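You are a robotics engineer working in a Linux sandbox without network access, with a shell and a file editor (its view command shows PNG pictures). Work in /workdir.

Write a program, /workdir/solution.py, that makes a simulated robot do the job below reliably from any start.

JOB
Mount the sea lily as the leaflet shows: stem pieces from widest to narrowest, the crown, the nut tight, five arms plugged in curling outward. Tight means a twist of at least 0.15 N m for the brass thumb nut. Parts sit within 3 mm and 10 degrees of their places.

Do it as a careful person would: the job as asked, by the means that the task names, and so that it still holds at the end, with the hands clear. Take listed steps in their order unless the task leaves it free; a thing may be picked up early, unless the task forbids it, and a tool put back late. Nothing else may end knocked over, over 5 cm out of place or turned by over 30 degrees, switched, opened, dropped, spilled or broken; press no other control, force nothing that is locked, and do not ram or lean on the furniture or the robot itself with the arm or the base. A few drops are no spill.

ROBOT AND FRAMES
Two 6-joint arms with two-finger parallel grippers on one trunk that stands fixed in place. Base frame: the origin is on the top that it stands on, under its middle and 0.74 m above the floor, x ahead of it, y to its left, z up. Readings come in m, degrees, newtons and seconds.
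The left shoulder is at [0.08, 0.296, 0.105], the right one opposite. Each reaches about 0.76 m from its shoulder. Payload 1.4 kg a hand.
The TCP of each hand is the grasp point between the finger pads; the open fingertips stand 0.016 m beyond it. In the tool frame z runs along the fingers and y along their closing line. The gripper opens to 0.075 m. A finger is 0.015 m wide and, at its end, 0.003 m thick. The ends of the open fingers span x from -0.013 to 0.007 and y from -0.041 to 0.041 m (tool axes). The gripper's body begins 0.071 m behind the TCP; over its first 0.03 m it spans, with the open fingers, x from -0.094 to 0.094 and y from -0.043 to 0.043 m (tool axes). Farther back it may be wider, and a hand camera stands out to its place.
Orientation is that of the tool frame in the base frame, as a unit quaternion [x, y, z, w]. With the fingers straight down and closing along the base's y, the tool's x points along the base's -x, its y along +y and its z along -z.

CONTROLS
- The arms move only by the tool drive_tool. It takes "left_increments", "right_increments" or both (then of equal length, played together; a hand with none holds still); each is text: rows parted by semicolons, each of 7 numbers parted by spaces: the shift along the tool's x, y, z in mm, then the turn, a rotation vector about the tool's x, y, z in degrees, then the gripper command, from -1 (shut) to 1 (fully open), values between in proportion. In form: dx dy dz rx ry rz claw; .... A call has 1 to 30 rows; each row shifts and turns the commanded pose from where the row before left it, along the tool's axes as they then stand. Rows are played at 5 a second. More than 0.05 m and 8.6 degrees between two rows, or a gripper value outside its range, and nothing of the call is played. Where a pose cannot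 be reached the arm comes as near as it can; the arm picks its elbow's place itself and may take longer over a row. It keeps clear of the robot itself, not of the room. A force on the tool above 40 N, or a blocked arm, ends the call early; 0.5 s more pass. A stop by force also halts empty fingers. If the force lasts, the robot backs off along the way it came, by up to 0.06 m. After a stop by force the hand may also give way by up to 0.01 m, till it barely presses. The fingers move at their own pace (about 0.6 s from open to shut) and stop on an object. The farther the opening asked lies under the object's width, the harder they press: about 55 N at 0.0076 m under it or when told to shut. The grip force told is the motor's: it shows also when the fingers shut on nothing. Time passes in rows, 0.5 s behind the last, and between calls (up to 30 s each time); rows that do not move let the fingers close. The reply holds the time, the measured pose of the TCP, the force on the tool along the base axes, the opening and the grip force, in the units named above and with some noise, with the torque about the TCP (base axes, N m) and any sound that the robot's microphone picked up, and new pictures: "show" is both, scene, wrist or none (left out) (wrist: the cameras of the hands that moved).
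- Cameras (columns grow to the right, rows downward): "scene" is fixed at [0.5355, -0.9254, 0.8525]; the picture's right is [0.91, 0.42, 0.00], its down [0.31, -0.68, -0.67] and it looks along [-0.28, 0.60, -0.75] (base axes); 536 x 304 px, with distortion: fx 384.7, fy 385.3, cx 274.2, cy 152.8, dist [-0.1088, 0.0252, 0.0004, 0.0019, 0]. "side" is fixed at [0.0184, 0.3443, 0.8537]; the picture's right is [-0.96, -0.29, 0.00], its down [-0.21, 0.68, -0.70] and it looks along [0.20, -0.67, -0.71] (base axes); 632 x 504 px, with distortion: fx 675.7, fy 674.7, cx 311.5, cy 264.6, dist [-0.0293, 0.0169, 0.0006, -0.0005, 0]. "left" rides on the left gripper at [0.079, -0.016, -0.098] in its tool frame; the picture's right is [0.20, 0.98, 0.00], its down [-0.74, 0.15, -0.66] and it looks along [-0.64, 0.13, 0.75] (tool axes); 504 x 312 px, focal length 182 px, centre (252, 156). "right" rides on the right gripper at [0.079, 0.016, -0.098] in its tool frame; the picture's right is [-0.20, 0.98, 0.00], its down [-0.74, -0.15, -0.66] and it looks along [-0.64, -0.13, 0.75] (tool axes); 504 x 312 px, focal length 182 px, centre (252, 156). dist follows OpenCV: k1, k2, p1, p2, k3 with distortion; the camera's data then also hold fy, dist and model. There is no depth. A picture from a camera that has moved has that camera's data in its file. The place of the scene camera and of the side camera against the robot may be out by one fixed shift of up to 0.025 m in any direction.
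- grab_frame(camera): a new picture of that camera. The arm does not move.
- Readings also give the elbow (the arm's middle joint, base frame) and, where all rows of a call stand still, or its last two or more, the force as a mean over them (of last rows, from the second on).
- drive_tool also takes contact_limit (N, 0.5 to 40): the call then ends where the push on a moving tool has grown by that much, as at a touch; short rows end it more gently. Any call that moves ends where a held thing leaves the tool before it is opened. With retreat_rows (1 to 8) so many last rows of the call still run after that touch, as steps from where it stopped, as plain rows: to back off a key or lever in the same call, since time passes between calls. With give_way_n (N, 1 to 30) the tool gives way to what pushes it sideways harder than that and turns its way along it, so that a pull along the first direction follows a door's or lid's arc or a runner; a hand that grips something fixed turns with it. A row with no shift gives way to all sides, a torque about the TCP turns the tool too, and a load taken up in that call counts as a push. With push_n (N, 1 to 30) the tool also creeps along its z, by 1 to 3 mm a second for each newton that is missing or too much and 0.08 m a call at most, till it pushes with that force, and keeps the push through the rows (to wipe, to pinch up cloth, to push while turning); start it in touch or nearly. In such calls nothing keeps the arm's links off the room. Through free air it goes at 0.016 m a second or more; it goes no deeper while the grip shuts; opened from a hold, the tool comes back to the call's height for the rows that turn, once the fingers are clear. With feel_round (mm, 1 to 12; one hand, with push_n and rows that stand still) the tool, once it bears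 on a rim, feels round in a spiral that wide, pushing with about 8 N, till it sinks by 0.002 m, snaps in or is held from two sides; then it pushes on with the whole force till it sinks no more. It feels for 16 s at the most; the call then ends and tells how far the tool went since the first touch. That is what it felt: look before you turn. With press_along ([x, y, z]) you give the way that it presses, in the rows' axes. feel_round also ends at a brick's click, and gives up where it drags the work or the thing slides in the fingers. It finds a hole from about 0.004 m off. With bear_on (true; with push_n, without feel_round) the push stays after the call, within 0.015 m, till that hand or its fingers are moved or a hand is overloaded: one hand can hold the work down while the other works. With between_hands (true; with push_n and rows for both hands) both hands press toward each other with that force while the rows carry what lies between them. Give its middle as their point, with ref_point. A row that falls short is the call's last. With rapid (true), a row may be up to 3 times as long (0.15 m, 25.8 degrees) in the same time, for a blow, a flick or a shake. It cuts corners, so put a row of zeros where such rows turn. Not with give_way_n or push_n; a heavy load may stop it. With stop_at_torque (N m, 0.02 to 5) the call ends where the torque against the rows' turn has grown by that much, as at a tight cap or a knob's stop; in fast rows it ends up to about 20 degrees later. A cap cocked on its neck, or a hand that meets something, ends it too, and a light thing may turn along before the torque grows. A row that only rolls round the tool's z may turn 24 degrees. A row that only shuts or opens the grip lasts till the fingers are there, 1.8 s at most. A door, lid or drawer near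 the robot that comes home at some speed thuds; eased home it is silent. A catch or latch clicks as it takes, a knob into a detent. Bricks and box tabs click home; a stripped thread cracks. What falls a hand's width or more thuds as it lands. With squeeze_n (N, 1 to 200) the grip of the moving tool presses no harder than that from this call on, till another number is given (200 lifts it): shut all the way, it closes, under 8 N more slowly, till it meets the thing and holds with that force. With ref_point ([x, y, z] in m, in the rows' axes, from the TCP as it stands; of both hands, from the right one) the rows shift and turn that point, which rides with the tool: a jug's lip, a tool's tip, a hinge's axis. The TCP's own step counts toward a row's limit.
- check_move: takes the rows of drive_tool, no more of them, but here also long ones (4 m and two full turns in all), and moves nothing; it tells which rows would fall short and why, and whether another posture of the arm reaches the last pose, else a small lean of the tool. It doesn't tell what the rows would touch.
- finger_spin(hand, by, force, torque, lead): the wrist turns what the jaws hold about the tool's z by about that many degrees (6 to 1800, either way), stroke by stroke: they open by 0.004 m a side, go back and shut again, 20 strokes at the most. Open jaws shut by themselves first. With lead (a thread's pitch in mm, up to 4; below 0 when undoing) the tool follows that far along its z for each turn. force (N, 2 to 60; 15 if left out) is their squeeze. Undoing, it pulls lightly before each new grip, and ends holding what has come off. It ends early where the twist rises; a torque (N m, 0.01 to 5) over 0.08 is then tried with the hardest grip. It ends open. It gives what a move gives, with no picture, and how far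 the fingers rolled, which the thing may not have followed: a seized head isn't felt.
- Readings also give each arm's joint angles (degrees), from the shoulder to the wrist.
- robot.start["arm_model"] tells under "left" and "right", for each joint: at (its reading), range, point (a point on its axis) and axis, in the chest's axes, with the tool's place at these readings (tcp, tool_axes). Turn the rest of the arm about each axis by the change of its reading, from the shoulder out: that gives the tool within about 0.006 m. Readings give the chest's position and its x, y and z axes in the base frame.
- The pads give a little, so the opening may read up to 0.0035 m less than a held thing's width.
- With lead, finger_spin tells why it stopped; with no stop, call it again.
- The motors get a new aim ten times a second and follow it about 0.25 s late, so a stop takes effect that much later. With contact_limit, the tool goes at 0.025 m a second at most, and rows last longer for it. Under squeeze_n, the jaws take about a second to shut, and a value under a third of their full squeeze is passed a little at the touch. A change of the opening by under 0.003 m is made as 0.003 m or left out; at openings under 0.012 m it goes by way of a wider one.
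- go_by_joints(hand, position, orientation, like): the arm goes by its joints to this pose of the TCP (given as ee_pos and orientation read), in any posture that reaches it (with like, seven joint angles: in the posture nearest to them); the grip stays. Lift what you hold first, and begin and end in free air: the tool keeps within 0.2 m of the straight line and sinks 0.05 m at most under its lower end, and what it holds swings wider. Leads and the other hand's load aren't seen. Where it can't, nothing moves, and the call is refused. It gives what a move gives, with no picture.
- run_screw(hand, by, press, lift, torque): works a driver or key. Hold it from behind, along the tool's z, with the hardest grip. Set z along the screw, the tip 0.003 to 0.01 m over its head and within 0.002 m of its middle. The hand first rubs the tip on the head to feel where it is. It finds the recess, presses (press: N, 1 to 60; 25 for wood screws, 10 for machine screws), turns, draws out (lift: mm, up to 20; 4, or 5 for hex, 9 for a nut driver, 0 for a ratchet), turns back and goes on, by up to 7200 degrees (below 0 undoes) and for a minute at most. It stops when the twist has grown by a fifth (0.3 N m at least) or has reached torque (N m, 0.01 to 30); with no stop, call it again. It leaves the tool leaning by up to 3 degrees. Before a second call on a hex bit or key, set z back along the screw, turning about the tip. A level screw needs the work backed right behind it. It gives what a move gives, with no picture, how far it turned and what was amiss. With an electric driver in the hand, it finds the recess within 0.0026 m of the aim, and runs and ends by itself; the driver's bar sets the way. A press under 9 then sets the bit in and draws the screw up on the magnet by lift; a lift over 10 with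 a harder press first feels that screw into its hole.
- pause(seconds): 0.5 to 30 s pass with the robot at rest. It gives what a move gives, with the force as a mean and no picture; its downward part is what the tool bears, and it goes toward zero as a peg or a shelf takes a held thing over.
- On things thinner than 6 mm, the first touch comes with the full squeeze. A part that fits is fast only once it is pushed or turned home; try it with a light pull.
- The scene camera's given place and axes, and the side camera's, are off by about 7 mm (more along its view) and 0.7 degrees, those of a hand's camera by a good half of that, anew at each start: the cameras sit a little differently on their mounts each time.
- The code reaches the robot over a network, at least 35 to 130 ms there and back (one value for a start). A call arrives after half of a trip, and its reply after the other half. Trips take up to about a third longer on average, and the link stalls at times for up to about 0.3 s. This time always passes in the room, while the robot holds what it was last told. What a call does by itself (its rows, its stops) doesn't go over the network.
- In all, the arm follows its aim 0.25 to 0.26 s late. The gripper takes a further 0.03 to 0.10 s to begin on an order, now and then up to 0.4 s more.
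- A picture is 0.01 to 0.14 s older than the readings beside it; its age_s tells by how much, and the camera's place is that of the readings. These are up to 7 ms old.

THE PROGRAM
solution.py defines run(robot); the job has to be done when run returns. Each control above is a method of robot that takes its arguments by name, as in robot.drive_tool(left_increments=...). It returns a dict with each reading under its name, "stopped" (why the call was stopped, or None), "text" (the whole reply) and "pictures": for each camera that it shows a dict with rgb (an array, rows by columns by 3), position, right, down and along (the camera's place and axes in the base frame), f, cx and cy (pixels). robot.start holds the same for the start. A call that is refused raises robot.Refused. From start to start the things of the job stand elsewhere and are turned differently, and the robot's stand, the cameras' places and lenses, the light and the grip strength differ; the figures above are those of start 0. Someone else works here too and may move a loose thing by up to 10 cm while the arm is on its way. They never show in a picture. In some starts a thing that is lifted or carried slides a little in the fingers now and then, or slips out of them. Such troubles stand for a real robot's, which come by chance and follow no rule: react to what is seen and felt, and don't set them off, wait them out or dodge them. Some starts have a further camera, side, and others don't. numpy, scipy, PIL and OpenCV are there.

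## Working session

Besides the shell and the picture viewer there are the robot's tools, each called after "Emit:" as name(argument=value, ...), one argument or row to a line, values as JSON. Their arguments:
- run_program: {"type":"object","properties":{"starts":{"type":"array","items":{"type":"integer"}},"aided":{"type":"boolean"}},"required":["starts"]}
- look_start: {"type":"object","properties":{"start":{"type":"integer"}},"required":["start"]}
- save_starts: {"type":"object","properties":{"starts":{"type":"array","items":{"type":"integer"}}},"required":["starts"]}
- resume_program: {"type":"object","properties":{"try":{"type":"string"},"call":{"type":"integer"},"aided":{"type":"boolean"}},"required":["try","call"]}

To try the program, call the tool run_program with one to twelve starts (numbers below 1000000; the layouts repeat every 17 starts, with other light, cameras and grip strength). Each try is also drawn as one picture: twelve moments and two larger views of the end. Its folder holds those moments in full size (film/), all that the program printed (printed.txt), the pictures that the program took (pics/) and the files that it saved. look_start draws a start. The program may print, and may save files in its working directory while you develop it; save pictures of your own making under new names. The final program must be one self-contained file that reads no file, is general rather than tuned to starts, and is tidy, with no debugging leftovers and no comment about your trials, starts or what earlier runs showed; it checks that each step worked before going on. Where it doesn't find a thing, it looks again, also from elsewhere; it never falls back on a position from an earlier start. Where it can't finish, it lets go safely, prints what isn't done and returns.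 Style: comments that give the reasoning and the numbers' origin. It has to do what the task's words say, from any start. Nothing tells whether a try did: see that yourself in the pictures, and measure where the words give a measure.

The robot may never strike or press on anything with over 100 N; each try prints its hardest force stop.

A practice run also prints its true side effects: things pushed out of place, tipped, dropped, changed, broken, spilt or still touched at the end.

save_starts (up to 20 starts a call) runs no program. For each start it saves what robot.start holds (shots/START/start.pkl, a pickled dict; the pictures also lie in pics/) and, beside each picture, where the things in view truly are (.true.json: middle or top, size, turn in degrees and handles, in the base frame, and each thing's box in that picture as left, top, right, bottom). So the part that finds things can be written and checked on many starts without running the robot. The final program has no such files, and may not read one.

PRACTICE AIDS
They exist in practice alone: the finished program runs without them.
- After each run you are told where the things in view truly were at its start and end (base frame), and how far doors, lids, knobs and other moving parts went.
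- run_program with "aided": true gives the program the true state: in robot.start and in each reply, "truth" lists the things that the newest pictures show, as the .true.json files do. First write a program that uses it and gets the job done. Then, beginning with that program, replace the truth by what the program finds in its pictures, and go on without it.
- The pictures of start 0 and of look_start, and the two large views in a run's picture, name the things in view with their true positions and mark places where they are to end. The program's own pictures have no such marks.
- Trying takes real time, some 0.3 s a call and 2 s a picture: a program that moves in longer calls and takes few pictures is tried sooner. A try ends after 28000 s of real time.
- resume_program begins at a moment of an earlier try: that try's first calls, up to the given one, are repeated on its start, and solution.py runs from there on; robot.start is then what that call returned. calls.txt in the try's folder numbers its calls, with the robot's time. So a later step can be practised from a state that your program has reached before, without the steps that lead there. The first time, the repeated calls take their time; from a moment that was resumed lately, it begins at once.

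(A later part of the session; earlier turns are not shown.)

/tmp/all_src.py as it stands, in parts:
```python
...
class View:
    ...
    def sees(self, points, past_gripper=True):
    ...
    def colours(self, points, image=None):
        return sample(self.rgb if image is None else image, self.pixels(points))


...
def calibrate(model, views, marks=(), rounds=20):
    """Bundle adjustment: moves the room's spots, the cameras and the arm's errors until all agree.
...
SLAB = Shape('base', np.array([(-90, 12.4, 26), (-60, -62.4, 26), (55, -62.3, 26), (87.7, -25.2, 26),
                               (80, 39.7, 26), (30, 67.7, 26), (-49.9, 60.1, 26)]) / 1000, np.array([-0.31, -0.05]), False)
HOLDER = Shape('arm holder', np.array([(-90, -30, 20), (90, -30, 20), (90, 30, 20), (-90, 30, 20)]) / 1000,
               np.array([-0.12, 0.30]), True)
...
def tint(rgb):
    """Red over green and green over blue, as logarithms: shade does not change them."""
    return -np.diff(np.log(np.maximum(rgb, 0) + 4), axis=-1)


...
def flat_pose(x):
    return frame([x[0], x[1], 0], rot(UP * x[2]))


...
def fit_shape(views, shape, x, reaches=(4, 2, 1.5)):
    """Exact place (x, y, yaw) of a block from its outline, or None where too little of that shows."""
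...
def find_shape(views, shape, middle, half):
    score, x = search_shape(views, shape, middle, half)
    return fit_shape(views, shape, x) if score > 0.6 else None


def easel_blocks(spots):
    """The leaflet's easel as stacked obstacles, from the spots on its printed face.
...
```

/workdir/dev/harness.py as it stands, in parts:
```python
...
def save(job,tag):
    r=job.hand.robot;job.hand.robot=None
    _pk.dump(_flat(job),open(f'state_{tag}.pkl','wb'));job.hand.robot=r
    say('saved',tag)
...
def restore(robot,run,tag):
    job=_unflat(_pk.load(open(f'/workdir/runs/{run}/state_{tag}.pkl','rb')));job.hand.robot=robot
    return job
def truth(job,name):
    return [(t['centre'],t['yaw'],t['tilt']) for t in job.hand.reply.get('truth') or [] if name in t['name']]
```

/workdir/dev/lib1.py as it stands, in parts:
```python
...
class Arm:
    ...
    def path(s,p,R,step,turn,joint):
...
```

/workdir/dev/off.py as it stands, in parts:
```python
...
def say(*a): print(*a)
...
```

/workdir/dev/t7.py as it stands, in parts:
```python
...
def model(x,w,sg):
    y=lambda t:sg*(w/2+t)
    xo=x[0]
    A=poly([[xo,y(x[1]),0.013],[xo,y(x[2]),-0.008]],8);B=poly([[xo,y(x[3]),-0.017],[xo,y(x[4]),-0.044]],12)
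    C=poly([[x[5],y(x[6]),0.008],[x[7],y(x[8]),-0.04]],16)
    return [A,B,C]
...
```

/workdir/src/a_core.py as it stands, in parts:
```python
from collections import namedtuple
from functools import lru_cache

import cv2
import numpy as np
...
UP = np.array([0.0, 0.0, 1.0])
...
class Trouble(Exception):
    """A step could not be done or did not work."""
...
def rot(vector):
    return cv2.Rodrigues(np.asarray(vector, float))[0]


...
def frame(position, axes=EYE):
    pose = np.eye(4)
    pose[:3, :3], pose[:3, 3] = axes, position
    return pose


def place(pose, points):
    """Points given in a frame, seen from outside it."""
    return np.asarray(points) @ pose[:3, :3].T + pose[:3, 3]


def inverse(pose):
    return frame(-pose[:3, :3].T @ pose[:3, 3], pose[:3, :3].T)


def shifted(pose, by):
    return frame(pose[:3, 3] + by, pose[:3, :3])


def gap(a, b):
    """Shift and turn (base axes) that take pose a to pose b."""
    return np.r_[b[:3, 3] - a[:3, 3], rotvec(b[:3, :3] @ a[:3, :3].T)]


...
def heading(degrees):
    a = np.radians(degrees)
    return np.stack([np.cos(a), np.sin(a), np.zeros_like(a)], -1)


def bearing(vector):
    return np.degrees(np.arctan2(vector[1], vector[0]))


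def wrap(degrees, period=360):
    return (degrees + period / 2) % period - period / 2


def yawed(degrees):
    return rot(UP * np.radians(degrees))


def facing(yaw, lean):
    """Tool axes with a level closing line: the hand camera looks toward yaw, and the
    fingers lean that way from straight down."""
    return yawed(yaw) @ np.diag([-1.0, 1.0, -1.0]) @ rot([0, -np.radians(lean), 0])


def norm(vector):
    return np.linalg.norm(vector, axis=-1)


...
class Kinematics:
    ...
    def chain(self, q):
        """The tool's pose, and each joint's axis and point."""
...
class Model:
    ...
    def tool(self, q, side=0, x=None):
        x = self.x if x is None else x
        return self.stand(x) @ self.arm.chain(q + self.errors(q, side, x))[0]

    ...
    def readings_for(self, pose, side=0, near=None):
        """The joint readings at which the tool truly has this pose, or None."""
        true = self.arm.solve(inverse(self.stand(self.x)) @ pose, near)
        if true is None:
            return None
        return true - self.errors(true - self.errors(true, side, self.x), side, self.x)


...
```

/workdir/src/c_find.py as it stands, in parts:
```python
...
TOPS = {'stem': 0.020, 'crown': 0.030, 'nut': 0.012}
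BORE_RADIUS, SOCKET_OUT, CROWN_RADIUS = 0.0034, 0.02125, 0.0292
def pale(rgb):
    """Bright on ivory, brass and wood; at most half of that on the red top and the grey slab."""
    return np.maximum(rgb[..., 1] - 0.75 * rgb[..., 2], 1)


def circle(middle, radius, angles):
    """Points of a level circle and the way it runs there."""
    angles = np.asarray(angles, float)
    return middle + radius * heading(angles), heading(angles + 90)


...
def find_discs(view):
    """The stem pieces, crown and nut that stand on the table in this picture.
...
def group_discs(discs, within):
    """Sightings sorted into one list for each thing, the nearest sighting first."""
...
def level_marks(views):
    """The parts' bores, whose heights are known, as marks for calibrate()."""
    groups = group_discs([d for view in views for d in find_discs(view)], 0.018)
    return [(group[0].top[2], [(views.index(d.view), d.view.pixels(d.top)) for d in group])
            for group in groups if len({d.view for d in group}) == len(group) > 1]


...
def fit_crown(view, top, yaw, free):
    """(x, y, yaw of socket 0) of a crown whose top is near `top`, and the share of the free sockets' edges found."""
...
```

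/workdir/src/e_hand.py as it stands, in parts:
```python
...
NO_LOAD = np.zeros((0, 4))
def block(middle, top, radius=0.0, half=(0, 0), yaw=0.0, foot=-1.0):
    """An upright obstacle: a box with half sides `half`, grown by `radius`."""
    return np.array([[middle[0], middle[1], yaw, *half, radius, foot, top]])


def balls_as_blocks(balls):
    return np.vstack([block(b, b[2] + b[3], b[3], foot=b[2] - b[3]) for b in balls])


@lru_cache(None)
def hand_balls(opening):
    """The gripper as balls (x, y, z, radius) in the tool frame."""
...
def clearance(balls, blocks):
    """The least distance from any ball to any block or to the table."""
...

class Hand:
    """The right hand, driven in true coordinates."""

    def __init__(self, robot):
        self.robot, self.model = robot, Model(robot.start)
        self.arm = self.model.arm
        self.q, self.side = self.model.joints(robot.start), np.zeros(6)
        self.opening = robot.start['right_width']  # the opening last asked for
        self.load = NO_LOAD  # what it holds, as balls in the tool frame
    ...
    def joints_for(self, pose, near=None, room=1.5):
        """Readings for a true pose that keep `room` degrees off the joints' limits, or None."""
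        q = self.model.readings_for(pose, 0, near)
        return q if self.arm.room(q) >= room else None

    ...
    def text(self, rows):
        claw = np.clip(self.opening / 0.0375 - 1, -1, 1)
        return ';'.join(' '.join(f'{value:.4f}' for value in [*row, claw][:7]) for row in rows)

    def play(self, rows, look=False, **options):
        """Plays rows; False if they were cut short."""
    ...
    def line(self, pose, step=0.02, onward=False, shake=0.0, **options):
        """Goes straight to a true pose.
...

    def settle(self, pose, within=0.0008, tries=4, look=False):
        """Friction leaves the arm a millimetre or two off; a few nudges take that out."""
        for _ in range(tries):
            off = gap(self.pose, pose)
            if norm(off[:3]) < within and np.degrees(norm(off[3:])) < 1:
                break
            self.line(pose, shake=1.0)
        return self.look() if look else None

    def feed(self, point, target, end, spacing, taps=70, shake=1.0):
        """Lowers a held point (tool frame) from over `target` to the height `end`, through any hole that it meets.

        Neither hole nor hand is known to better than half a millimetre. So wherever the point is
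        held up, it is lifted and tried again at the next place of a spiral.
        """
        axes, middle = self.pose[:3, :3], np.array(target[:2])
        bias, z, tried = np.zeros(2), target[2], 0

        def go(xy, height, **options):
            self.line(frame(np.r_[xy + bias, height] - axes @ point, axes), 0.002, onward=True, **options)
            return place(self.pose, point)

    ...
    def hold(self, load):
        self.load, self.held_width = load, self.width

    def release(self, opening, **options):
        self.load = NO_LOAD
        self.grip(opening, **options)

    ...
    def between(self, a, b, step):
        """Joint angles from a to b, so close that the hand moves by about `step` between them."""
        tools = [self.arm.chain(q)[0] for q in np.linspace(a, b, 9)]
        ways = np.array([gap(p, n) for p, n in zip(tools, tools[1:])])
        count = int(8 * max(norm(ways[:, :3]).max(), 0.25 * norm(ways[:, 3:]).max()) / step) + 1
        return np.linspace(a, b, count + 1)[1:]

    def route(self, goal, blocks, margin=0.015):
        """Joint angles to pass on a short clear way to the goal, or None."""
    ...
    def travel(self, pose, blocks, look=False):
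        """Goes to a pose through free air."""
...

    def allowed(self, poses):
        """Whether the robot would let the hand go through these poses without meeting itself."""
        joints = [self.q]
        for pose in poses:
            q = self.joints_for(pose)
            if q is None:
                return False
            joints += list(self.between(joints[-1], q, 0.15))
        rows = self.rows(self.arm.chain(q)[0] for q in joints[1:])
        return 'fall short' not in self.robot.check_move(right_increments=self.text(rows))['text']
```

View /workdir/pics/v.png

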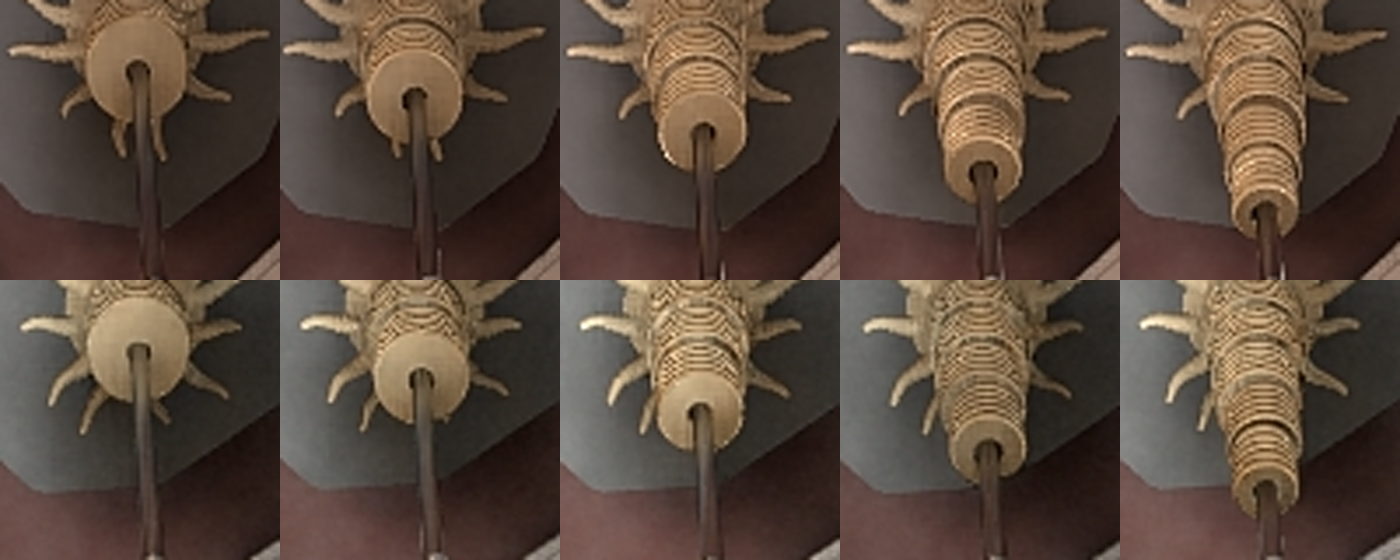

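```bash
cd /workdir && cp -r src dev/src_old2 && python3 - <<'E'
s=open('src/e_hand.py').read()
a=s.index('    def settle(');b=s.index('    def feed(')
s=s[:a]+'''    def settle(self, pose, within=0.0008, tries=4):
        """Friction leaves the arm a millimetre or two off; a few nudges take that out.

        False if the hand stays far off: something is in its way, and more nudges would only press harder.
        """
        before = np.inf
        for _ in range(tries):
            off = gap(self.pose, pose)
            if norm(off[:3]) < within and np.degrees(norm(off[3:])) < 1 or norm(off[:3]) > max(0.003, 0.7 * before):
                break
            before = norm(off[:3])
            self.line(pose, shake=1.0)
        return norm(gap(self.pose, pose)[:3]) < 0.004

    def touch(self, point, start, depth):
        """Lowers a held point (tool frame) from `start` until it is held up. Returns its height there."""
        axes = self.pose[:3, :3]
        self.settle(frame(start - axes @ point, axes), 0.001, 2)
        self.aim = self.q
        for down in np.arange(0.004, depth + 0.003, 0.004):
            self.line(frame(start - down * UP - axes @ point, axes), 0.002, onward=True, shake=1.0)
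            z = place(self.pose, point)[2]
            if z > start[2] - down + 0.0025:
                self.line(frame([*start[:2], z + 0.003] - axes @ point, axes), onward=True)
                return z
        raise Trouble('felt nothing where the part is to go')

'''+s[b:]
a=s.index('    def allowed(')
s=s[:a]+'''    def allowed(self, stops):
        """Whether the robot would let the hand pass these (pose, opening) without meeting itself."""
        joints, claws = [self.q], []
        for pose, opening in stops:
            q = self.joints_for(pose)
            if q is None:
                return False
            steps = list(self.between(joints[-1], q, 0.15))
            joints, claws = joints + steps, claws + [claw_for(opening)] * len(steps)
        rows = self.rows(self.arm.chain(q)[0] for q in joints[1:])
        rows = self.text([*row, claw] for row, claw in zip(rows, claws))
        return 'fall short' not in self.robot.check_move(right_increments=rows)['text']
'''
s=s.replace('''        claw = np.clip(self.opening / 0.0375 - 1, -1, 1)
        return ';'.join(' '.join(f'{value:.4f}' for value in [*row, claw][:7]) for row in rows)''','''        return ';'.join(' '.join(f'{value:.4f}' for value in [*row, claw_for(self.opening)][:7]) for row in rows)''')
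s=s.replace('''class Hand:''','''def claw_for(opening):
    return np.clip(opening / 0.0375 - 1, -1, 1)


class Hand:''')
open('src/e_hand.py','w').write(s)

s=open('src/c_find.py').read()
s+='''

def stack_height(view, rod):
    """Where the dark rod comes out of the pale stack."""
    z = np.arange(0.02, 0.165, 0.001)
    near_side = rod + 0.003 * heading(bearing(view.eye - rod)) + z[:, None] * UP
    shade = np.log(np.maximum(view.colours(near_side, pale(view.rgb))[:, 0], 1))
    fall = np.convolve(shade, np.repeat([-1, 1], 10), 'valid')
    return z[10 + fall.argmax()] + 0.002  # the bore's dark gap begins that much lower
'''
open('src/c_find.py','w').write(s)
E
cat > src/f_job.py <<'E'

# ---------------------------------------------------------------- the job

ROD_TOP, CROWN_TOP, HOLDFAST_TOP, SLAB_TOP = 0.176, 0.166, 0.036, 0.026
ARM_OPENING = 0.02
RAISED = np.array([0, 0, 0, 0, 0, 0, 1, 1])  # a block's heights
# Hand poses to look from: distance and bearing from the arm's foot, height, turn of the camera from that
# bearing, lean. They pass over or short of the rod and exercise every joint.
SURVEY = [(0.27, -60, 0.15, 45, 0), (0.25, -60, 0.15, 100, 0), (0.2, -55, 0.2, 45, 20), (0.16, -35, 0.15, 0, -4),
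          (0.15, 0, 0.15, 0, -4), (0.15, 35, 0.15, 0, -4), (0.17, 65, 0.16, 0, 0), (0.23, 65, 0.15, -100, 0),
          (0.22, 55, 0.21, -50, 28), (0.25, 30, 0.22, -35, 30), (0.24, 5, 0.25, 0, 32), (0.27, -15, 0.22, 35, 27),
          (0.3, -35, 0.195, 20, 15), (0.37, -35, 0.2, 35, 30), (0.38, -15, 0.22, -15, 27)]


def name_of(disc):
    name = min((n for n in PARTS if PARTS[n].kind == disc.kind), key=lambda n: abs(PARTS[n].radius - disc.radius))
    return name if abs(PARTS[name].radius - disc.radius) < 0.0015 else None


def low_grip(axes):
    """The TCP's height at which the hand passes 3.5 mm over the table."""
    balls = hand_balls(0.03)
    return 0.0035 - (balls[:, :3] @ axes[2] - balls[:, 3]).min()


def opening_for(name):
    return ARM_OPENING + 0.01 if name == 'arm' else min(0.075, 2 * PARTS[name].radius + 0.018)


class Job:
    def __init__(self, robot):
        self.hand = Hand(robot)
        self.foot = self.hand.arm.foot
        self.base = self.holder = self.crown = None  # each (x, y, yaw)
        self.easel = np.zeros((0, 8))
        self.loose = {}  # name: pose, of the parts that stand or lie about
        self.mounted, self.offsets = [], []
        self.waiting, self.plugged = list(range(5)), []  # the holder's and the crown's holes that have an arm
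        self.carried = self.held = None  # the name of the part in the hand, and its pose there

    # ---- the scene

    def polar(self, out, turn, z, twist, lean):
        return frame(self.foot + out * heading(turn) + z * UP, facing(turn + twist, lean))

    def turn_to(self, point):
        return bearing(point[:2] - self.foot[:2])

    def twist_of(self, pose):
        """By how much the hand's camera looks to the left of straight out."""
        return wrap(bearing(pose[:3, 1]) - 90 - self.turn_to(pose[:3, 3]))

    @property
    def rod(self):
        return np.r_[self.base[:2], 0]

    @property
    def stack_top(self):
        return HOLDFAST_TOP + sum(PARTS[name].height for name in self.mounted)

    def stand_of(self, hole, holder=None):
        """The frame of the arm in a hole of the holder. Its peg has play, so it leans toward its curl."""
        pose = flat_pose(self.holder if holder is None else holder)
        return pose @ frame([0.034 * (hole - 2), 0, 0.02], yawed(90) @ rot([0, ARM_LEAN, 0]))

    def socket_of(self, k):
        """The frame of an arm seated in a socket of the crown."""
        turn = np.degrees(self.crown[2]) + 72 * k
        return frame(np.r_[self.crown[:2], CROWN_TOP] + SOCKET_OUT * heading(turn), yawed(turn))

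    def blocks(self, but=()):
        """Everything that the arm has to keep clear of. `but` may name parts, 'holder' and sockets."""
        blocks = [self.easel, block([0, 0], 1.0, 0.045)]
        if 'foot' not in but:
            blocks.append(block(self.foot, 0.16, 0.045))
        blocks += [part_blocks(name, pose) for name, pose in self.loose.items() if name not in but]
        if self.base is not None:
            if 'slab' not in but:
                blocks.append(block(self.rod, SLAB_TOP + 0.001, 0.03, (0.06, 0.038), self.base[2]))
            z = HOLDFAST_TOP
            blocks += [block(self.rod, z, 0.03), block(self.rod, ROD_TOP, 0.003)]
            for part in map(PARTS.get, self.mounted):
                blocks.append(block(self.rod, z + part.height, part.radius, foot=z))
                z += part.height
        if self.holder is not None and 'holder' not in but:
            blocks.append(block(self.holder, 0.021, 0, (0.09, 0.03), self.holder[2]))
            blocks += [part_blocks('arm', self.stand_of(hole)) for hole in self.waiting]
        blocks += [part_blocks('arm', self.socket_of(k)) for k in self.plugged if k not in but]
        return np.vstack(blocks)

    def clear(self, poses, opening, blocks, margin=0.004, room=3):
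        """Whether the empty hand can take these poses, that far from the blocks and off the table."""
        for pose in poses:
            q = self.hand.joints_for(pose, room=room)
            if q is None:
                return False
            if clearance(self.hand.balls(q, opening, NO_LOAD) + margin * np.r_[UP, 0], blocks + margin * RAISED) < margin:
                return False
        return True

    # ---- looking

    def look_at(self, point, distances, twists=(0, 20, -20, 40, -40), slopes=(42, 35, 50, 28, 58), liked=None):
        """A picture in which the point lies 19 degrees short of the fingers' way: between its top and the fingers.

        The camera takes the first distance, slope (from upright) and twist that it can, if possible at a place
        that is `liked`.
        """
        hand, blocks, places = self.hand, self.blocks(), []
        for distance, slope, twist in product(distances, slopes, twists):
            turn = self.turn_to(point) + twist
            places.append((point - distance * facing(turn, slope)[:, 2], facing(turn, slope - 19)))
        for eye, axes in sorted(places, key=lambda p: bool(liked) and not liked(p[0])):
            pose = frame(eye - axes @ hand.model.mount()[:3, 3], axes)
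            q = hand.joints_for(pose, room=3)
            if q is None or clearance(hand.balls(q), blocks) < 0.012 or self.off_foot(q) < 0.07:
                continue
            if hand.route(q, blocks) is not None:
                return hand.travel(pose, blocks, look=True)
        raise Trouble('found no place to look from')

    def off_foot(self, q):
        """How far the hand keeps from the axis of the arm's own pedestal."""
        balls = self.hand.balls(q, 0.075, NO_LOAD)[:-13]
        return clearance(balls + [0, 0, 1, 0], block(self.foot, 1.17))

    def tour(self, near):
        """Pictures from the places of the survey, first from those that look toward `near`."""
        poses = [self.polar(*stop) for stop in SURVEY]
        for pose in sorted(poses, key=lambda p: norm(place(p, [0, 0, p[2, 3] / -p[2, 2]])[:2] - near[:2])):
            q = self.hand.joints_for(pose)
            if q is not None and clearance(self.hand.balls(q), self.blocks()) > 0.012:
                if self.hand.route(q, self.blocks()) is not None:
                    yield self.hand.travel(pose, self.blocks(), look=True)

    def locate(self, shape, last, views):
        """Where the slab or the holder is, by these pictures or else by more of them."""
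        x = fit_shape(views, shape, last)
        if x is not None and norm(x[:2] - last[:2]) < 0.003:
            return x
        more, views = self.tour(last), list(views)
        while views[-1] is not None:
            x = find_shape(views[-3:], shape, last, 0.14)
            if x is not None:
                return x
            views.append(next(more, None))
        raise Trouble(f'the {shape.name} is nowhere to be seen')

    def locate_holder(self, views):
        holder = self.locate(HOLDER, self.holder, views)
        self.holder = np.r_[holder[:2], self.holder[2] + wrap(holder[2] - self.holder[2], np.pi)]

    def take_in(self, views):
        """Notes the parts that stand upright on the table in these pictures."""
        discs = [d for view in views for d in find_discs(view)]
        crowns = [d for d in discs if d.kind == 'crown']
        # A socket of the crown, or the holdfast round the rod, can pass for a stem piece.
        discs = [d for d in discs if d.kind == 'crown' or not any(norm((d.top - c.top)[:2]) < 0.036 for c in crowns)]
        discs = [d for d in discs if norm((d.top - self.rod)[:2]) > 0.06]
        found = {}
        for group in sorted(group_discs(discs, 0.005), key=len):
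            name = name_of(group[0]._replace(radius=np.median([d.radius for d in group[:3]])))
            if name and name not in self.mounted:
                found[name] = frame(group[0].top * [1, 1, 0.5])
        self.loose.update(found)
        return found

    def survey(self):
        """Looks at the table from many sides, learns the arm's errors from that, and finds the things."""
        hand = self.hand
        views = [hand.travel(self.polar(*stop), self.blocks(), look=True) for stop in SURVEY]
        calibrate(hand.model, views)
        for _ in range(2):
            spots, misfit = calibrate(hand.model, views, level_marks(views), rounds=8)
        self.easel = easel_blocks(spots)
        self.base = find_shape(views, SLAB, self.foot + 0.32 * heading(0), 0.2)
        self.holder = find_shape(views, HOLDER, self.foot + 0.48 * heading(-18), 0.24)
        if misfit > 1 or self.base is None or self.holder is None:
            raise Trouble('could not make out the base and the holder')

        def curls_at(holder):
            tips = np.vstack([place(self.stand_of(hole, holder), ARM[-4:-1, :3]) for hole in range(5)])
            return sum(np.clip(tint(v.colours(tips))[:, 1], 0, 0.4).mean() for v in views if v.sees(tips).all())

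        self.holder = max(self.holder, self.holder + [0, 0, np.pi], key=curls_at)
        self.take_in(views)
        self.views = views
E
cat > src/g_parts.py <<'E'

    # ---- taking parts from the table

    def seek(self, name):
        """Looks round until the part shows, standing or fallen."""
        self.hand.opening = 0.075
        for view in self.tour(self.last_seen):
            if name in self.take_in([view]):
                return
        raise Trouble(f'the {name} is nowhere to be seen')

    def grasp_on(self, name, pose, yaw, lean, short=0.0):
        """A grasp across a round part, with the TCP `short` of its middle."""
        axes, part = facing(yaw, lean), PARTS[name]
        floor = lowest(name, pose)
        z = floor + part.height - 0.008 if stands(pose) else pose[2, 3]
        return frame([*(pose[:3, 3] - short * heading(yaw))[:2], max(z, floor + low_grip(axes))], axes)

    def hover_over(self, grasp):
        out = (grasp[:3, 3] - self.foot) * [1, 1, 0]
        return shifted(grasp, 0.04 * UP + out / norm(out) * np.clip(0.125 - norm(out), 0, 0.03))

    def fits(self, name, grasp, ask=True):
        """Whether a grasp is within reach and clear of other things and of the robot itself.

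        Near its own pedestal only the robot can tell; it is asked about a place 4 mm nearer still.
        """
        hand, hover, opening = self.hand, self.hover_over(grasp), opening_for(name)
        if not self.clear([grasp, hover], opening, self.blocks(but=[name, 'foot'] + ['slab'] * (grasp[2, 3] > 0.038))):
            return False
        room, turn = self.off_foot(hand.joints_for(grasp)), self.turn_to(grasp[:3, 3])
        if room > 0.08 or room < 0.01 or not ask:
            return room > 0.08
        before = self.polar(0.22, turn, 0.12, np.clip(self.twist_of(grasp), -90, 90), 0)
        return hand.allowed([(before, 0.075), (shifted(hover, -0.004 * heading(turn)), 0.075),
                             (shifted(grasp, -0.004 * heading(turn)), opening)])

    def lean_for_rod(self, name):
        """The least lean with which the wrist can hold the part over the rod."""
        over = self.rod + (ROD_TOP + PARTS[name].height + 0.016) * UP
        for lean in range(8, 41, 2):
            if self.hand.joints_for(frame(over, facing(self.turn_to(over), lean)), room=3) is not None:
                return lean
        raise Trouble('the rod is out of reach')

    def final_grasps(self, name, pose):
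        """Grasps with which the part can be brought to its place."""
        if upright(name, pose):
            lean, turn = self.lean_for_rod(name), self.turn_to(pose[:3, 3])
            for more, twist in product((0, 8, 16), (0, -20, 20, -40, 40, -60, 60, -80, 80)):
                yield self.grasp_on(name, pose, turn + twist, lean + more)

    def grasps(self, name, pose, leans, short=0.0):
        turn = self.turn_to(pose[:3, 3])
        yaws = turn + np.array([-30, -45, 45, -15, -60, 60, 0]) if stands(pose) else bearing(pose[:3, 2]) + np.array([0, 180])
        return [self.grasp_on(name, pose, yaw, lean, short) for lean in leans for yaw in yaws]

    def tipping_grasps(self, name, pose):
        """(grasp, lean to set down at) that bring a fallen part a quarter turn nearer to upright.

        Camera and gripper keep the hand between -40 and 48 degrees of lean on the table. A part that is
        set down up to 18 degrees short of upright falls the rest of the way.
        """
        for first, then in ((-40, 48), (48, -40), (-32, 48), (40, -40), (-24, 48)):
            for grasp in [] if upright(name, pose) else self.grasps(name, pose, [first]):
                after = facing(0, then) @ grasp[:3, :3].T @ pose[:3, 2]
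                if abs(after[2]) < 0.1 if stands(pose) else after[2] > 0.9 or name != 'crown':
                    yield grasp, then

    def spot_for(self, name, held, lean, wanted=lambda pose: True):
        """A pose of the hand that sets the part down on a free spot of the table, or None."""
        here = self.loose[name][:3, 3] if name in self.loose else self.hand.pose[:3, 3]
        spots = [self.foot + out * heading(turn) for out in (0.19, 0.22, 0.25, 0.29) for turn in range(-40, 80, 10)]
        others = self.blocks(but=[name]) + [0, 0, 0, 0, 0, 0, -1, 1]
        for spot, twist in product(sorted(spots, key=lambda s: norm(s - here)), (-40, 40, 0, -60, 60)):
            pose = frame(spot, facing(self.turn_to(spot) + twist, lean) @ held[:3, :3])
            goal = pose @ inverse(held)
            rise = max(0.0005 - lowest(name, pose), low_grip(goal[:3, :3]) - 0.001 - goal[2, 3]) * UP
            pose, goal = shifted(pose, rise), shifted(goal, rise)
            if clearance(part_balls(name, pose) + [0, 0, 0.1, 0], others) > 0.025:
                if self.fits(name, goal, ask=False) and wanted(pose):
                    return goal
        return None

    def plan(self, name):
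        """A grasp on a loose part and, unless that grasp will do, where to set the part down for a better one."""
        pose = self.loose[name]
        for grasp in self.final_grasps(name, pose):
            if self.fits(name, grasp):
                return grasp, None

        def handy(there):
            there = settled(name, there)
            ahead = chain(self.final_grasps(name, there), (grasp for grasp, _ in self.tipping_grasps(name, there)))
            return any(self.fits(name, grasp, ask=False) for grasp in ahead)

        # Close to its own foot the arm gets in only by leaning back, and at last with the very fingertips.
        shifting = ((grasp, lean) for short, leans in ((0, (0, -10, 15, -20, 30, -30, -40, 42)), (0.009, (-30, -40)))
                    for lean in leans for grasp in self.grasps(name, pose, [lean], short))
        for grasp, lean in chain(self.tipping_grasps(name, pose), shifting):
            if self.fits(name, grasp):
                goal = self.spot_for(name, inverse(grasp) @ pose, lean, handy)
                if goal is not None:
                    return grasp, goal
        raise Trouble(f'the {name} is out of reach')

    def pick(self, name, grasp):
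        """Lifts a loose part. False if it is no longer there, or the fingers did not get it."""
        hand, before = self.hand, self.loose[name]
        self.last_seen, hand.opening = before[:3, 3], 0.075
        view = hand.travel(self.hover_over(grasp), self.blocks(), look=True)
        if name not in self.take_in([view]):
            say('not seen', name)
            del self.loose[name]
            return False
        if norm(gap(before, self.loose[name]) * [1, 1, 1, 0.02, 0.02, 0.02]) > 0.004:
            say('moved', name, (self.loose[name] - before)[:3, 3] * 1000)
            return False
        grasp = self.loose[name] @ inverse(before) @ grasp
        hand.opening = opening_for(name)
        hand.line(shifted(grasp, 0.006 * UP))
        there = hand.settle(grasp, 0.0012)
        hand.grip(0, look=True)
        say('grip', name, there, hand.width, hand.reply['right_grasp_force'], (inverse(hand.pose) @ self.loose[name])[:3, 3] * 1000)
        if abs(hand.width + 0.002 - 2 * (0.0038 if name == 'arm' else PARTS[name].radius)) > 0.003:
            hand.grip(opening_for(name))
            hand.line(self.hover_over(grasp))
            return False
        self.carry(name, self.loose.pop(name), grasp)
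        hand.line(self.hover_over(grasp))
        return True

    def carry(self, name, pose, grasp):
        """Notes how the part lies in the hand. The fingers have drawn it to their middle."""
        self.carried, self.held = name, inverse(self.hand.pose) @ pose
        self.held[1, 3] = (inverse(grasp) @ pose)[1, 3]
        self.hand.hold(part_balls(name, self.held))

    def put_down(self, goal):
        hand, name = self.hand, self.carried
        hand.travel(self.hover_over(goal), self.blocks())
        hand.line(shifted(goal, 0.008 * UP))
        hand.settle(goal, 0.0015)
        self.loose[name] = settled(name, hand.pose @ self.held)
        hand.release(opening_for(name))
        hand.line(self.hover_over(goal))

    def take(self, name):
        """Gets a part into the hand so that it can be brought to its place."""
        for _ in range(12):
            if name not in self.loose:
                self.seek(name)
            grasp, goal = self.plan(name)
            say('plan', name, self.loose[name][:3, 3] * 1000, self.twist_of(grasp), lean_of(grasp), None if goal is None else (goal[:3, 3] * 1000, self.twist_of(goal), lean_of(goal)))
            if self.pick(name, grasp):
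                if goal is None:
                    return
                self.put_down(goal @ inverse(grasp) @ self.hand.model.tool(self.hand.joints_for(grasp)))
        raise Trouble(f'could not take hold of the {name}')
E
sed -i 's/self.put_down(goal @ inverse(grasp) @ self.hand.model.tool(self.hand.joints_for(grasp)))/self.put_down(goal)/' src/g_parts.py
cat > src/d_t_parts.py <<'E'

# ---------------------------------------------------------------- the parts' shapes

Part = namedtuple('Part', 'kind radius height')
PARTS = {name: Part(kind, radius, TOPS[kind]) for name, kind, radius in [
    ('widest stem piece', 'stem', 0.0178), ('wide stem piece', 'stem', 0.0155),
    ('middling stem piece', 'stem', 0.01325), ('narrow stem piece', 'stem', 0.0109),
    ('narrowest stem piece', 'stem', 0.00885), ('crown', 'crown', CROWN_RADIUS), ('nut', 'nut', 0.0113)]}
# An arm as balls (x, y, z, radius) about the top of its peg; it curls toward x.
ARM = np.array([(0, 0, -9, 3), (0, 0, -4, 3), (0, 0, 0, 4.3), (0.45, 0, 10, 4), (1.3, 0, 20, 3.7), (2.4, 0, 30, 3.5),
                (4.1, 0, 40, 3.3), (7.2, 0, 50, 3.1), (12.9, 0, 60, 3), (21.5, 0, 70, 2.7), (33, 0, 78, 2.5),
                (38, 0, 81, 2)]) / 1000
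PEG, ARM_LEAN = 0.012, np.radians(2.3)


def stands(pose):
    return abs(pose[2, 2]) > 0.7


def upright(name, pose):
    """Stem pieces and the nut are alike at both ends."""
    return name != 'arm' and stands(pose) and (pose[2, 2] > 0 or name != 'crown')


def part_balls(name, pose):
    """A part as balls. A round part's frame lies in its middle, with z along its bore."""
    if name == 'arm':
        return np.c_[place(pose, ARM[:, :3]), np.maximum(ARM[:, 3], 0.0045)]  # with its feathers
    return np.array([[*pose[:3, 3], PARTS[name].radius]])


def part_blocks(name, pose):
    if name == 'arm':
        return np.vstack([block(b, b[2] + b[3], b[3], foot=b[2] - b[3]) for b in part_balls(name, pose)])
    _, radius, height = PARTS[name]
    return block(pose[:3, 3], 2 * pose[2, 3] - lowest(name, pose), radius if stands(pose) else np.hypot(radius, height / 2))


def lowest(name, pose):
    if name == 'arm':
        return (place(pose, ARM[:, :3])[:, 2] - ARM[:, 3]).min()
    _, radius, height = PARTS[name]
    return pose[2, 3] - height / 2 * abs(pose[2, 2]) - radius * norm(pose[:2, 2])


def settled(name, pose, floor=0.0):
    """How a part comes to rest that is let go of in this pose."""
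    if name != 'arm':
        axis = UP * np.sign(pose[2, 2]) if stands(pose) else heading(bearing(pose[:3, 2]))
        across = heading(90 if stands(pose) else bearing(axis) + 90)
        pose = frame(pose[:3, 3], np.c_[np.cross(across, axis), across, axis])
    return shifted(pose, (floor - lowest(name, pose)) * UP)
E
git mv 2>/dev/null; mv src/g_nut.py dev/g_nut_old.py; mv src/h_arms.py dev/h_arms_old.py
cat > src/h_stack.py <<'E'

    # ---- stem, crown and nut

    @property
    def bias(self):
        """By how much the hand had to miss the rod, as it was seen, to get the pieces on."""
        return np.sum(self.offsets, 0) / (len(self.offsets) + 0.5) + np.zeros(3)

    def wring(self, pose_at, start, end, step=5, **options):
        """Leads the hand through the poses pose_at(start ... end); False if it was stopped."""
        hand = self.hand
        joints = [hand.model.readings_for(pose_at(turn), hand.side, hand.q)
                  for turn in np.linspace(start, end, int(abs(end - start) / step) + 2)[1:]]
        if any(q is None for q in joints):
            raise Trouble('a pose is out of reach')
        return hand.play(hand.rows(hand.arm.chain(q)[0] for q in joints), **options)

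    def swing_round(self, middle, by, **options):
        """Turns the hand about an upright axis."""
        start, axis = self.hand.pose, frame([*middle[:2], 0])
        return self.wring(lambda turn: axis @ frame([0, 0, 0], yawed(turn)) @ inverse(axis) @ start, 0, by, 3, **options)

    def bring_to_rod(self, name):
        """Takes a part over the rod. Returns its bore's lower end (tool frame), the hand's axes and a picture."""
        hand = self.hand
        self.take(name)
        up = self.held[:3, 2] * np.sign((hand.pose @ self.held)[2, 2])
        point = self.held[:3, 3] - up * PARTS[name].height / 2
        for _ in range(3):
            axes, before = facing(self.turn_to(self.rod), lean_of(hand.pose)), self.base
            axes = rot(np.cross(axes @ up, UP)) @ axes
            # 14 mm over the rod leave room for a part that has slid down in the fingers.
            view = hand.travel(frame(self.rod + (ROD_TOP + 0.014) * UP - axes @ point, axes), self.blocks(), look=True)
            self.last_seen = self.rod
            base = self.locate(SLAB, before, [view])
            say('at rod', hand.width, (base - before) * 1000)
            if norm(base[:2] - before[:2]) < 0.002 and hand.view is view:
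                return point, axes, view
            self.base = base
            say('base moved', base - before)
        raise Trouble('the base does not stay in its place')

    def is_mounted(self, name, view):
        """Whether this part is the top of the stack."""
        top = self.stack_top + PARTS[name].height
        if name == 'crown':
            return fit_crown(view, self.rod + top * UP, None, range(5))[1] > 0.4
        say('stack', (stack_height(view, self.rod) - top) * 1000)
        return abs(stack_height(view, self.rod) - top) < 0.009

    def mount(self, name, again):
        """Slides a stem piece or the crown on the rod."""
        hand = self.hand
        if again and self.is_mounted(name, self.look_at(self.rod + 0.13 * UP, (0.2, 0.24))):
            return self.mounted.append(name)
        point, axes, view = self.bring_to_rod(name)
        start = self.rod + self.bias + (ROD_TOP + 0.009) * UP
        hand.settle(frame(start - axes @ point, axes))
        if not hand.feed(point, start, ROD_TOP - 0.02, 0.0007):
            raise Trouble(f'the {name} does not go on the rod')
        self.offsets.append((place(hand.pose, point) - self.rod) * [1, 1, 0])
        # The hand follows the part down as far as the rod's tip leaves room under the gripper's body.
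        seat = frame(self.rod + self.offsets[-1] + (self.stack_top + 0.001) * UP - axes @ point, axes)
        hand.line(shifted(seat, max(0, ROD_TOP - 0.066 - seat[2, 3]) * UP), step=0.008)
        if name == 'crown':
            # The leaflet has one arm over the slab's long side.
            yaw = fit_crown(view, place(view.tool, point) + TOPS['crown'] * UP, None, range(5))[0][2]
            self.swing_round(self.rod, wrap(np.degrees(self.base[2] - yaw) - 90, 72))
        hand.release(min(0.075, opening_for(name) + 0.01))
        hand.line(frame([*hand.pose[:2, 3], ROD_TOP + 0.025], hand.pose[:3, :3]))
        hand.line(frame(self.rod + (ROD_TOP + 0.025) * UP, axes), look=True)
        view = self.look_at(self.rod + CROWN_TOP * UP, (0.18, 0.21)) if name == 'crown' else hand.view
        if not self.is_mounted(name, view):
            raise Trouble(f'the {name} is not on the stack')
        self.mounted.append(name)

    def screw_nut(self, again):
        hand = self.hand
        point, axes, _ = self.bring_to_rod('nut')
        # Over the thread the nut sinks by only 4 mm, so a slide in the fingers has to be felt for first.
        tip = self.rod + self.bias + ROD_TOP * UP
        slid = hand.touch(point, tip + 0.01 * UP + 0.0065 * axes[:, 1], 0.014) - (ROD_TOP - 0.001)
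        say('nut touch', slid * 1000)
        slid = slid if slid > 0.002 else 0
        hand.settle(frame(tip + (slid + 0.003) * UP - axes @ point, axes), 0.0005)
        if not hand.feed(point, tip + (slid + 0.003) * UP, ROD_TOP + slid - 0.0035, 0.0007):
            raise Trouble('the nut does not go on the rod')
        z = ROD_TOP - 0.0045

        def at(turn):
            return frame(self.rod + (z + slid) * UP + yawed(turn) @ (self.bias / 2 - axes @ point) + self.bias / 2, yawed(turn) @ axes)

        def now():
            return wrap(bearing(hand.pose[:3, 1]) - bearing(axes[:, 1]))

        swing = next(s for s in range(55, 15, -5) if all(hand.joints_for(at(t), room=3) is not None for t in (s, -s)))
        idle, turned = [], 0
        for stroke in range(70):
            before = now()
            free = self.wring(at, before, -swing, stop_at_torque=0.2)
            turned += before - now()
            z = max(ROD_TOP - 0.0095, z - (before - now()) / 360 * 0.001)
            twist = hand.reply['right_wrist_torque'][2]
            say('stroke', stroke, '%.0f' % turned, hand.width, twist, hand.force)
            if free:
                idle.append(twist)
            else:
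                hand.aim, goal = hand.q, now()
                while goal > -swing and twist - np.median(idle or [0]) < 0.28:
                    goal -= 4
                    hand.line(at(goal), onward=True)
                    twist = hand.reply['right_wrist_torque'][2]
                    say('  more', '%.1f %.1f' % (goal, now()), twist)
                if twist - np.median(idle or [0]) >= 0.28:
                    break
            hand.release(0.034)
            slid = 0
            self.wring(at, now(), swing, step=8)
            hand.settle(at(swing), 0.0007, 2)
            hand.grip(0)
            if abs(hand.width - 2 * PARTS['nut'].radius) > 0.003:
                raise Trouble('the nut has come off the rod')
        else:
            raise Trouble('the nut does not get tight')
        say('nut tight', turned, twist - np.median(idle or [0]))
        hand.release(0.045)
        self.mounted.append('nut')
        hand.line(shifted(hand.pose, 0.012 * UP - 0.03 * heading(self.turn_to(self.rod))))
E
cat > src/i_arms.py <<'E'

    # ---- the holder

    def look_at_holder(self):
        """Seen from the side, both its ends show clearly."""
        self.hand.opening = 0.075
        view = self.look_at(np.r_[self.holder[:2], 0.02], (0.28, 0.24), (50, 40, 60, 30, 20), (45, 50, 40, 55, 35))
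        before = self.holder
        self.locate_holder([view])
        say('holder', (self.holder - before) * 1000)

    def move_holder(self, goals, wanted=lambda goal: True):
        """Slides the holder over the table, by its near end, to the first of the goals that will do."""
        hand, start = self.hand, flat_pose(self.holder)
        # The base may come to be turned, so the whole circle that it sweeps is kept free.
        others = self.blocks(but=['holder'])
        swept = np.vstack([others, block(self.rod, SLAB_TOP, 0.088)])
        arms = np.vstack([others] + [part_blocks('arm', self.stand_of(hole)) for hole in self.waiting])
        outward = 180 * (start[:3, 0] @ (start[:3, 3] - self.foot) < 0)
        grips = [start @ frame(along * heading(outward) + low_grip(facing(0, lean)) * UP, facing(outward, lean))
                 for along in (-0.05, -0.07, -0.083) for lean in (15, 25, 33)]
        grips = [g for g in grips if self.clear([g, backed(g)], 0.075, arms)]
        outline = np.array([(x, y, 0.02) for x in np.linspace(-0.09, 0.09, 9) for y in (-0.03, 0.04)])
        for goal in goals if grips else ():
            stops = [flat_pose(x) for x in np.linspace(self.holder, goal, 7)]
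            room = [clearance(np.c_[place(s, outline), 0 * outline[:, 0]], swept) for s in stops]
            if min(room) < min(0.012, room[0] - 0.001, room[-1] - 0.001 if len(goals) == 1 else 1) or not wanted(goal):
                continue
            grip = next((g for g in grips if self.clear([s @ inverse(start) @ g for s in stops], 0.075, others)), None)
            if grip is not None:
                break
        else:
            return False
        say('drag', self.holder, goal, place(inverse(start), grip[:3, 3]), lean_of(grip))
        hand.opening = 0.075
        hand.travel(backed(grip), self.blocks())
        hand.line(grip, 0.01)
        hand.settle(grip, 0.0015)
        hand.grip(0)
        if abs(hand.width - 0.059) > 0.004:
            raise Trouble('the fingers did not get the holder')
        held, first = inverse(start) @ hand.pose, self.holder
        steps = int(max(norm(goal[:2] - first[:2]) / 0.008, abs(goal[2] - first[2]) / 0.05)) + 1
        self.wring(lambda k: shifted(flat_pose(first + (goal - first) * k / steps) @ held, 0.002 * UP), 0, steps, 1)
        hand.settle(flat_pose(goal) @ held, 0.002)
        say('dragged', hand.width, hand.force)
        self.holder = np.array(goal)
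        hand.release(0.075)
        hand.line(backed(hand.pose))
        self.look_at_holder()
        return True

    def draw_holder_near(self):
        """Brings the arms that are left to where the hand gets straight behind them."""
        moves = product(np.arange(-0.22, 0.01, 0.02), np.arange(-0.1, 0.07, 0.02), np.radians(np.arange(-60, 21, 10)))
        goals = [self.holder + move for move in sorted(moves, key=lambda m: norm(np.multiply(m, [1, 2, 0.15])))]
        ends = {max(self.waiting), min(self.waiting)}
        before = self.holder
        if self.move_holder(goals, lambda goal: all(self.holder_grasp(hole, [0], goal, 7) for hole in ends)):
            self.holder_home = before if self.holder_home is None else self.holder_home
            return True
        return False

    def return_holder(self, again):
        for _ in range(3):
            if self.holder_home is None or norm((self.holder - self.holder_home) * [1, 1, 0.1]) < 0.015:
                return
            self.look_at_holder()
            if not self.move_holder([self.holder_home]):
                break
        raise Trouble('the holder is not back in its place')

    # ---- the arms

    def holder_grasp(self, hole, swings, holder=None, room=3):
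        """The first (swing, lean) with which the hand gets at the arm in this hole, or None."""
        for swing in swings:
            for lean in (42, 47, 37, 52) if abs(wrap(swing, 180)) < 10 else (55, 60):
                grasp = stalk_grasp(self.stand_of(hole, holder), swing, lean)
                poses = [grasp, backed(grasp), shifted(grasp, 0.035 * UP)]
                if self.clear(poses, ARM_OPENING, self.blocks(but=['holder']), room=room):
                    return swing, lean
        return None

    def next_arm(self):
        """The nearest arm in the holder and how to grasp it. Far off, the hand cannot get straight behind it."""
        hole = min(self.waiting, key=lambda h: norm(self.stand_of(h)[:3, 3] - self.foot))
        choice = self.holder_grasp(hole, (0, 5, 180))
        if choice is None and self.draw_holder_near():
            choice = self.holder_grasp(hole, (0, 5, 180))
        choice = choice or self.holder_grasp(hole, (10, 15, 20, 25, 30, 170, 160))
        if choice is None:
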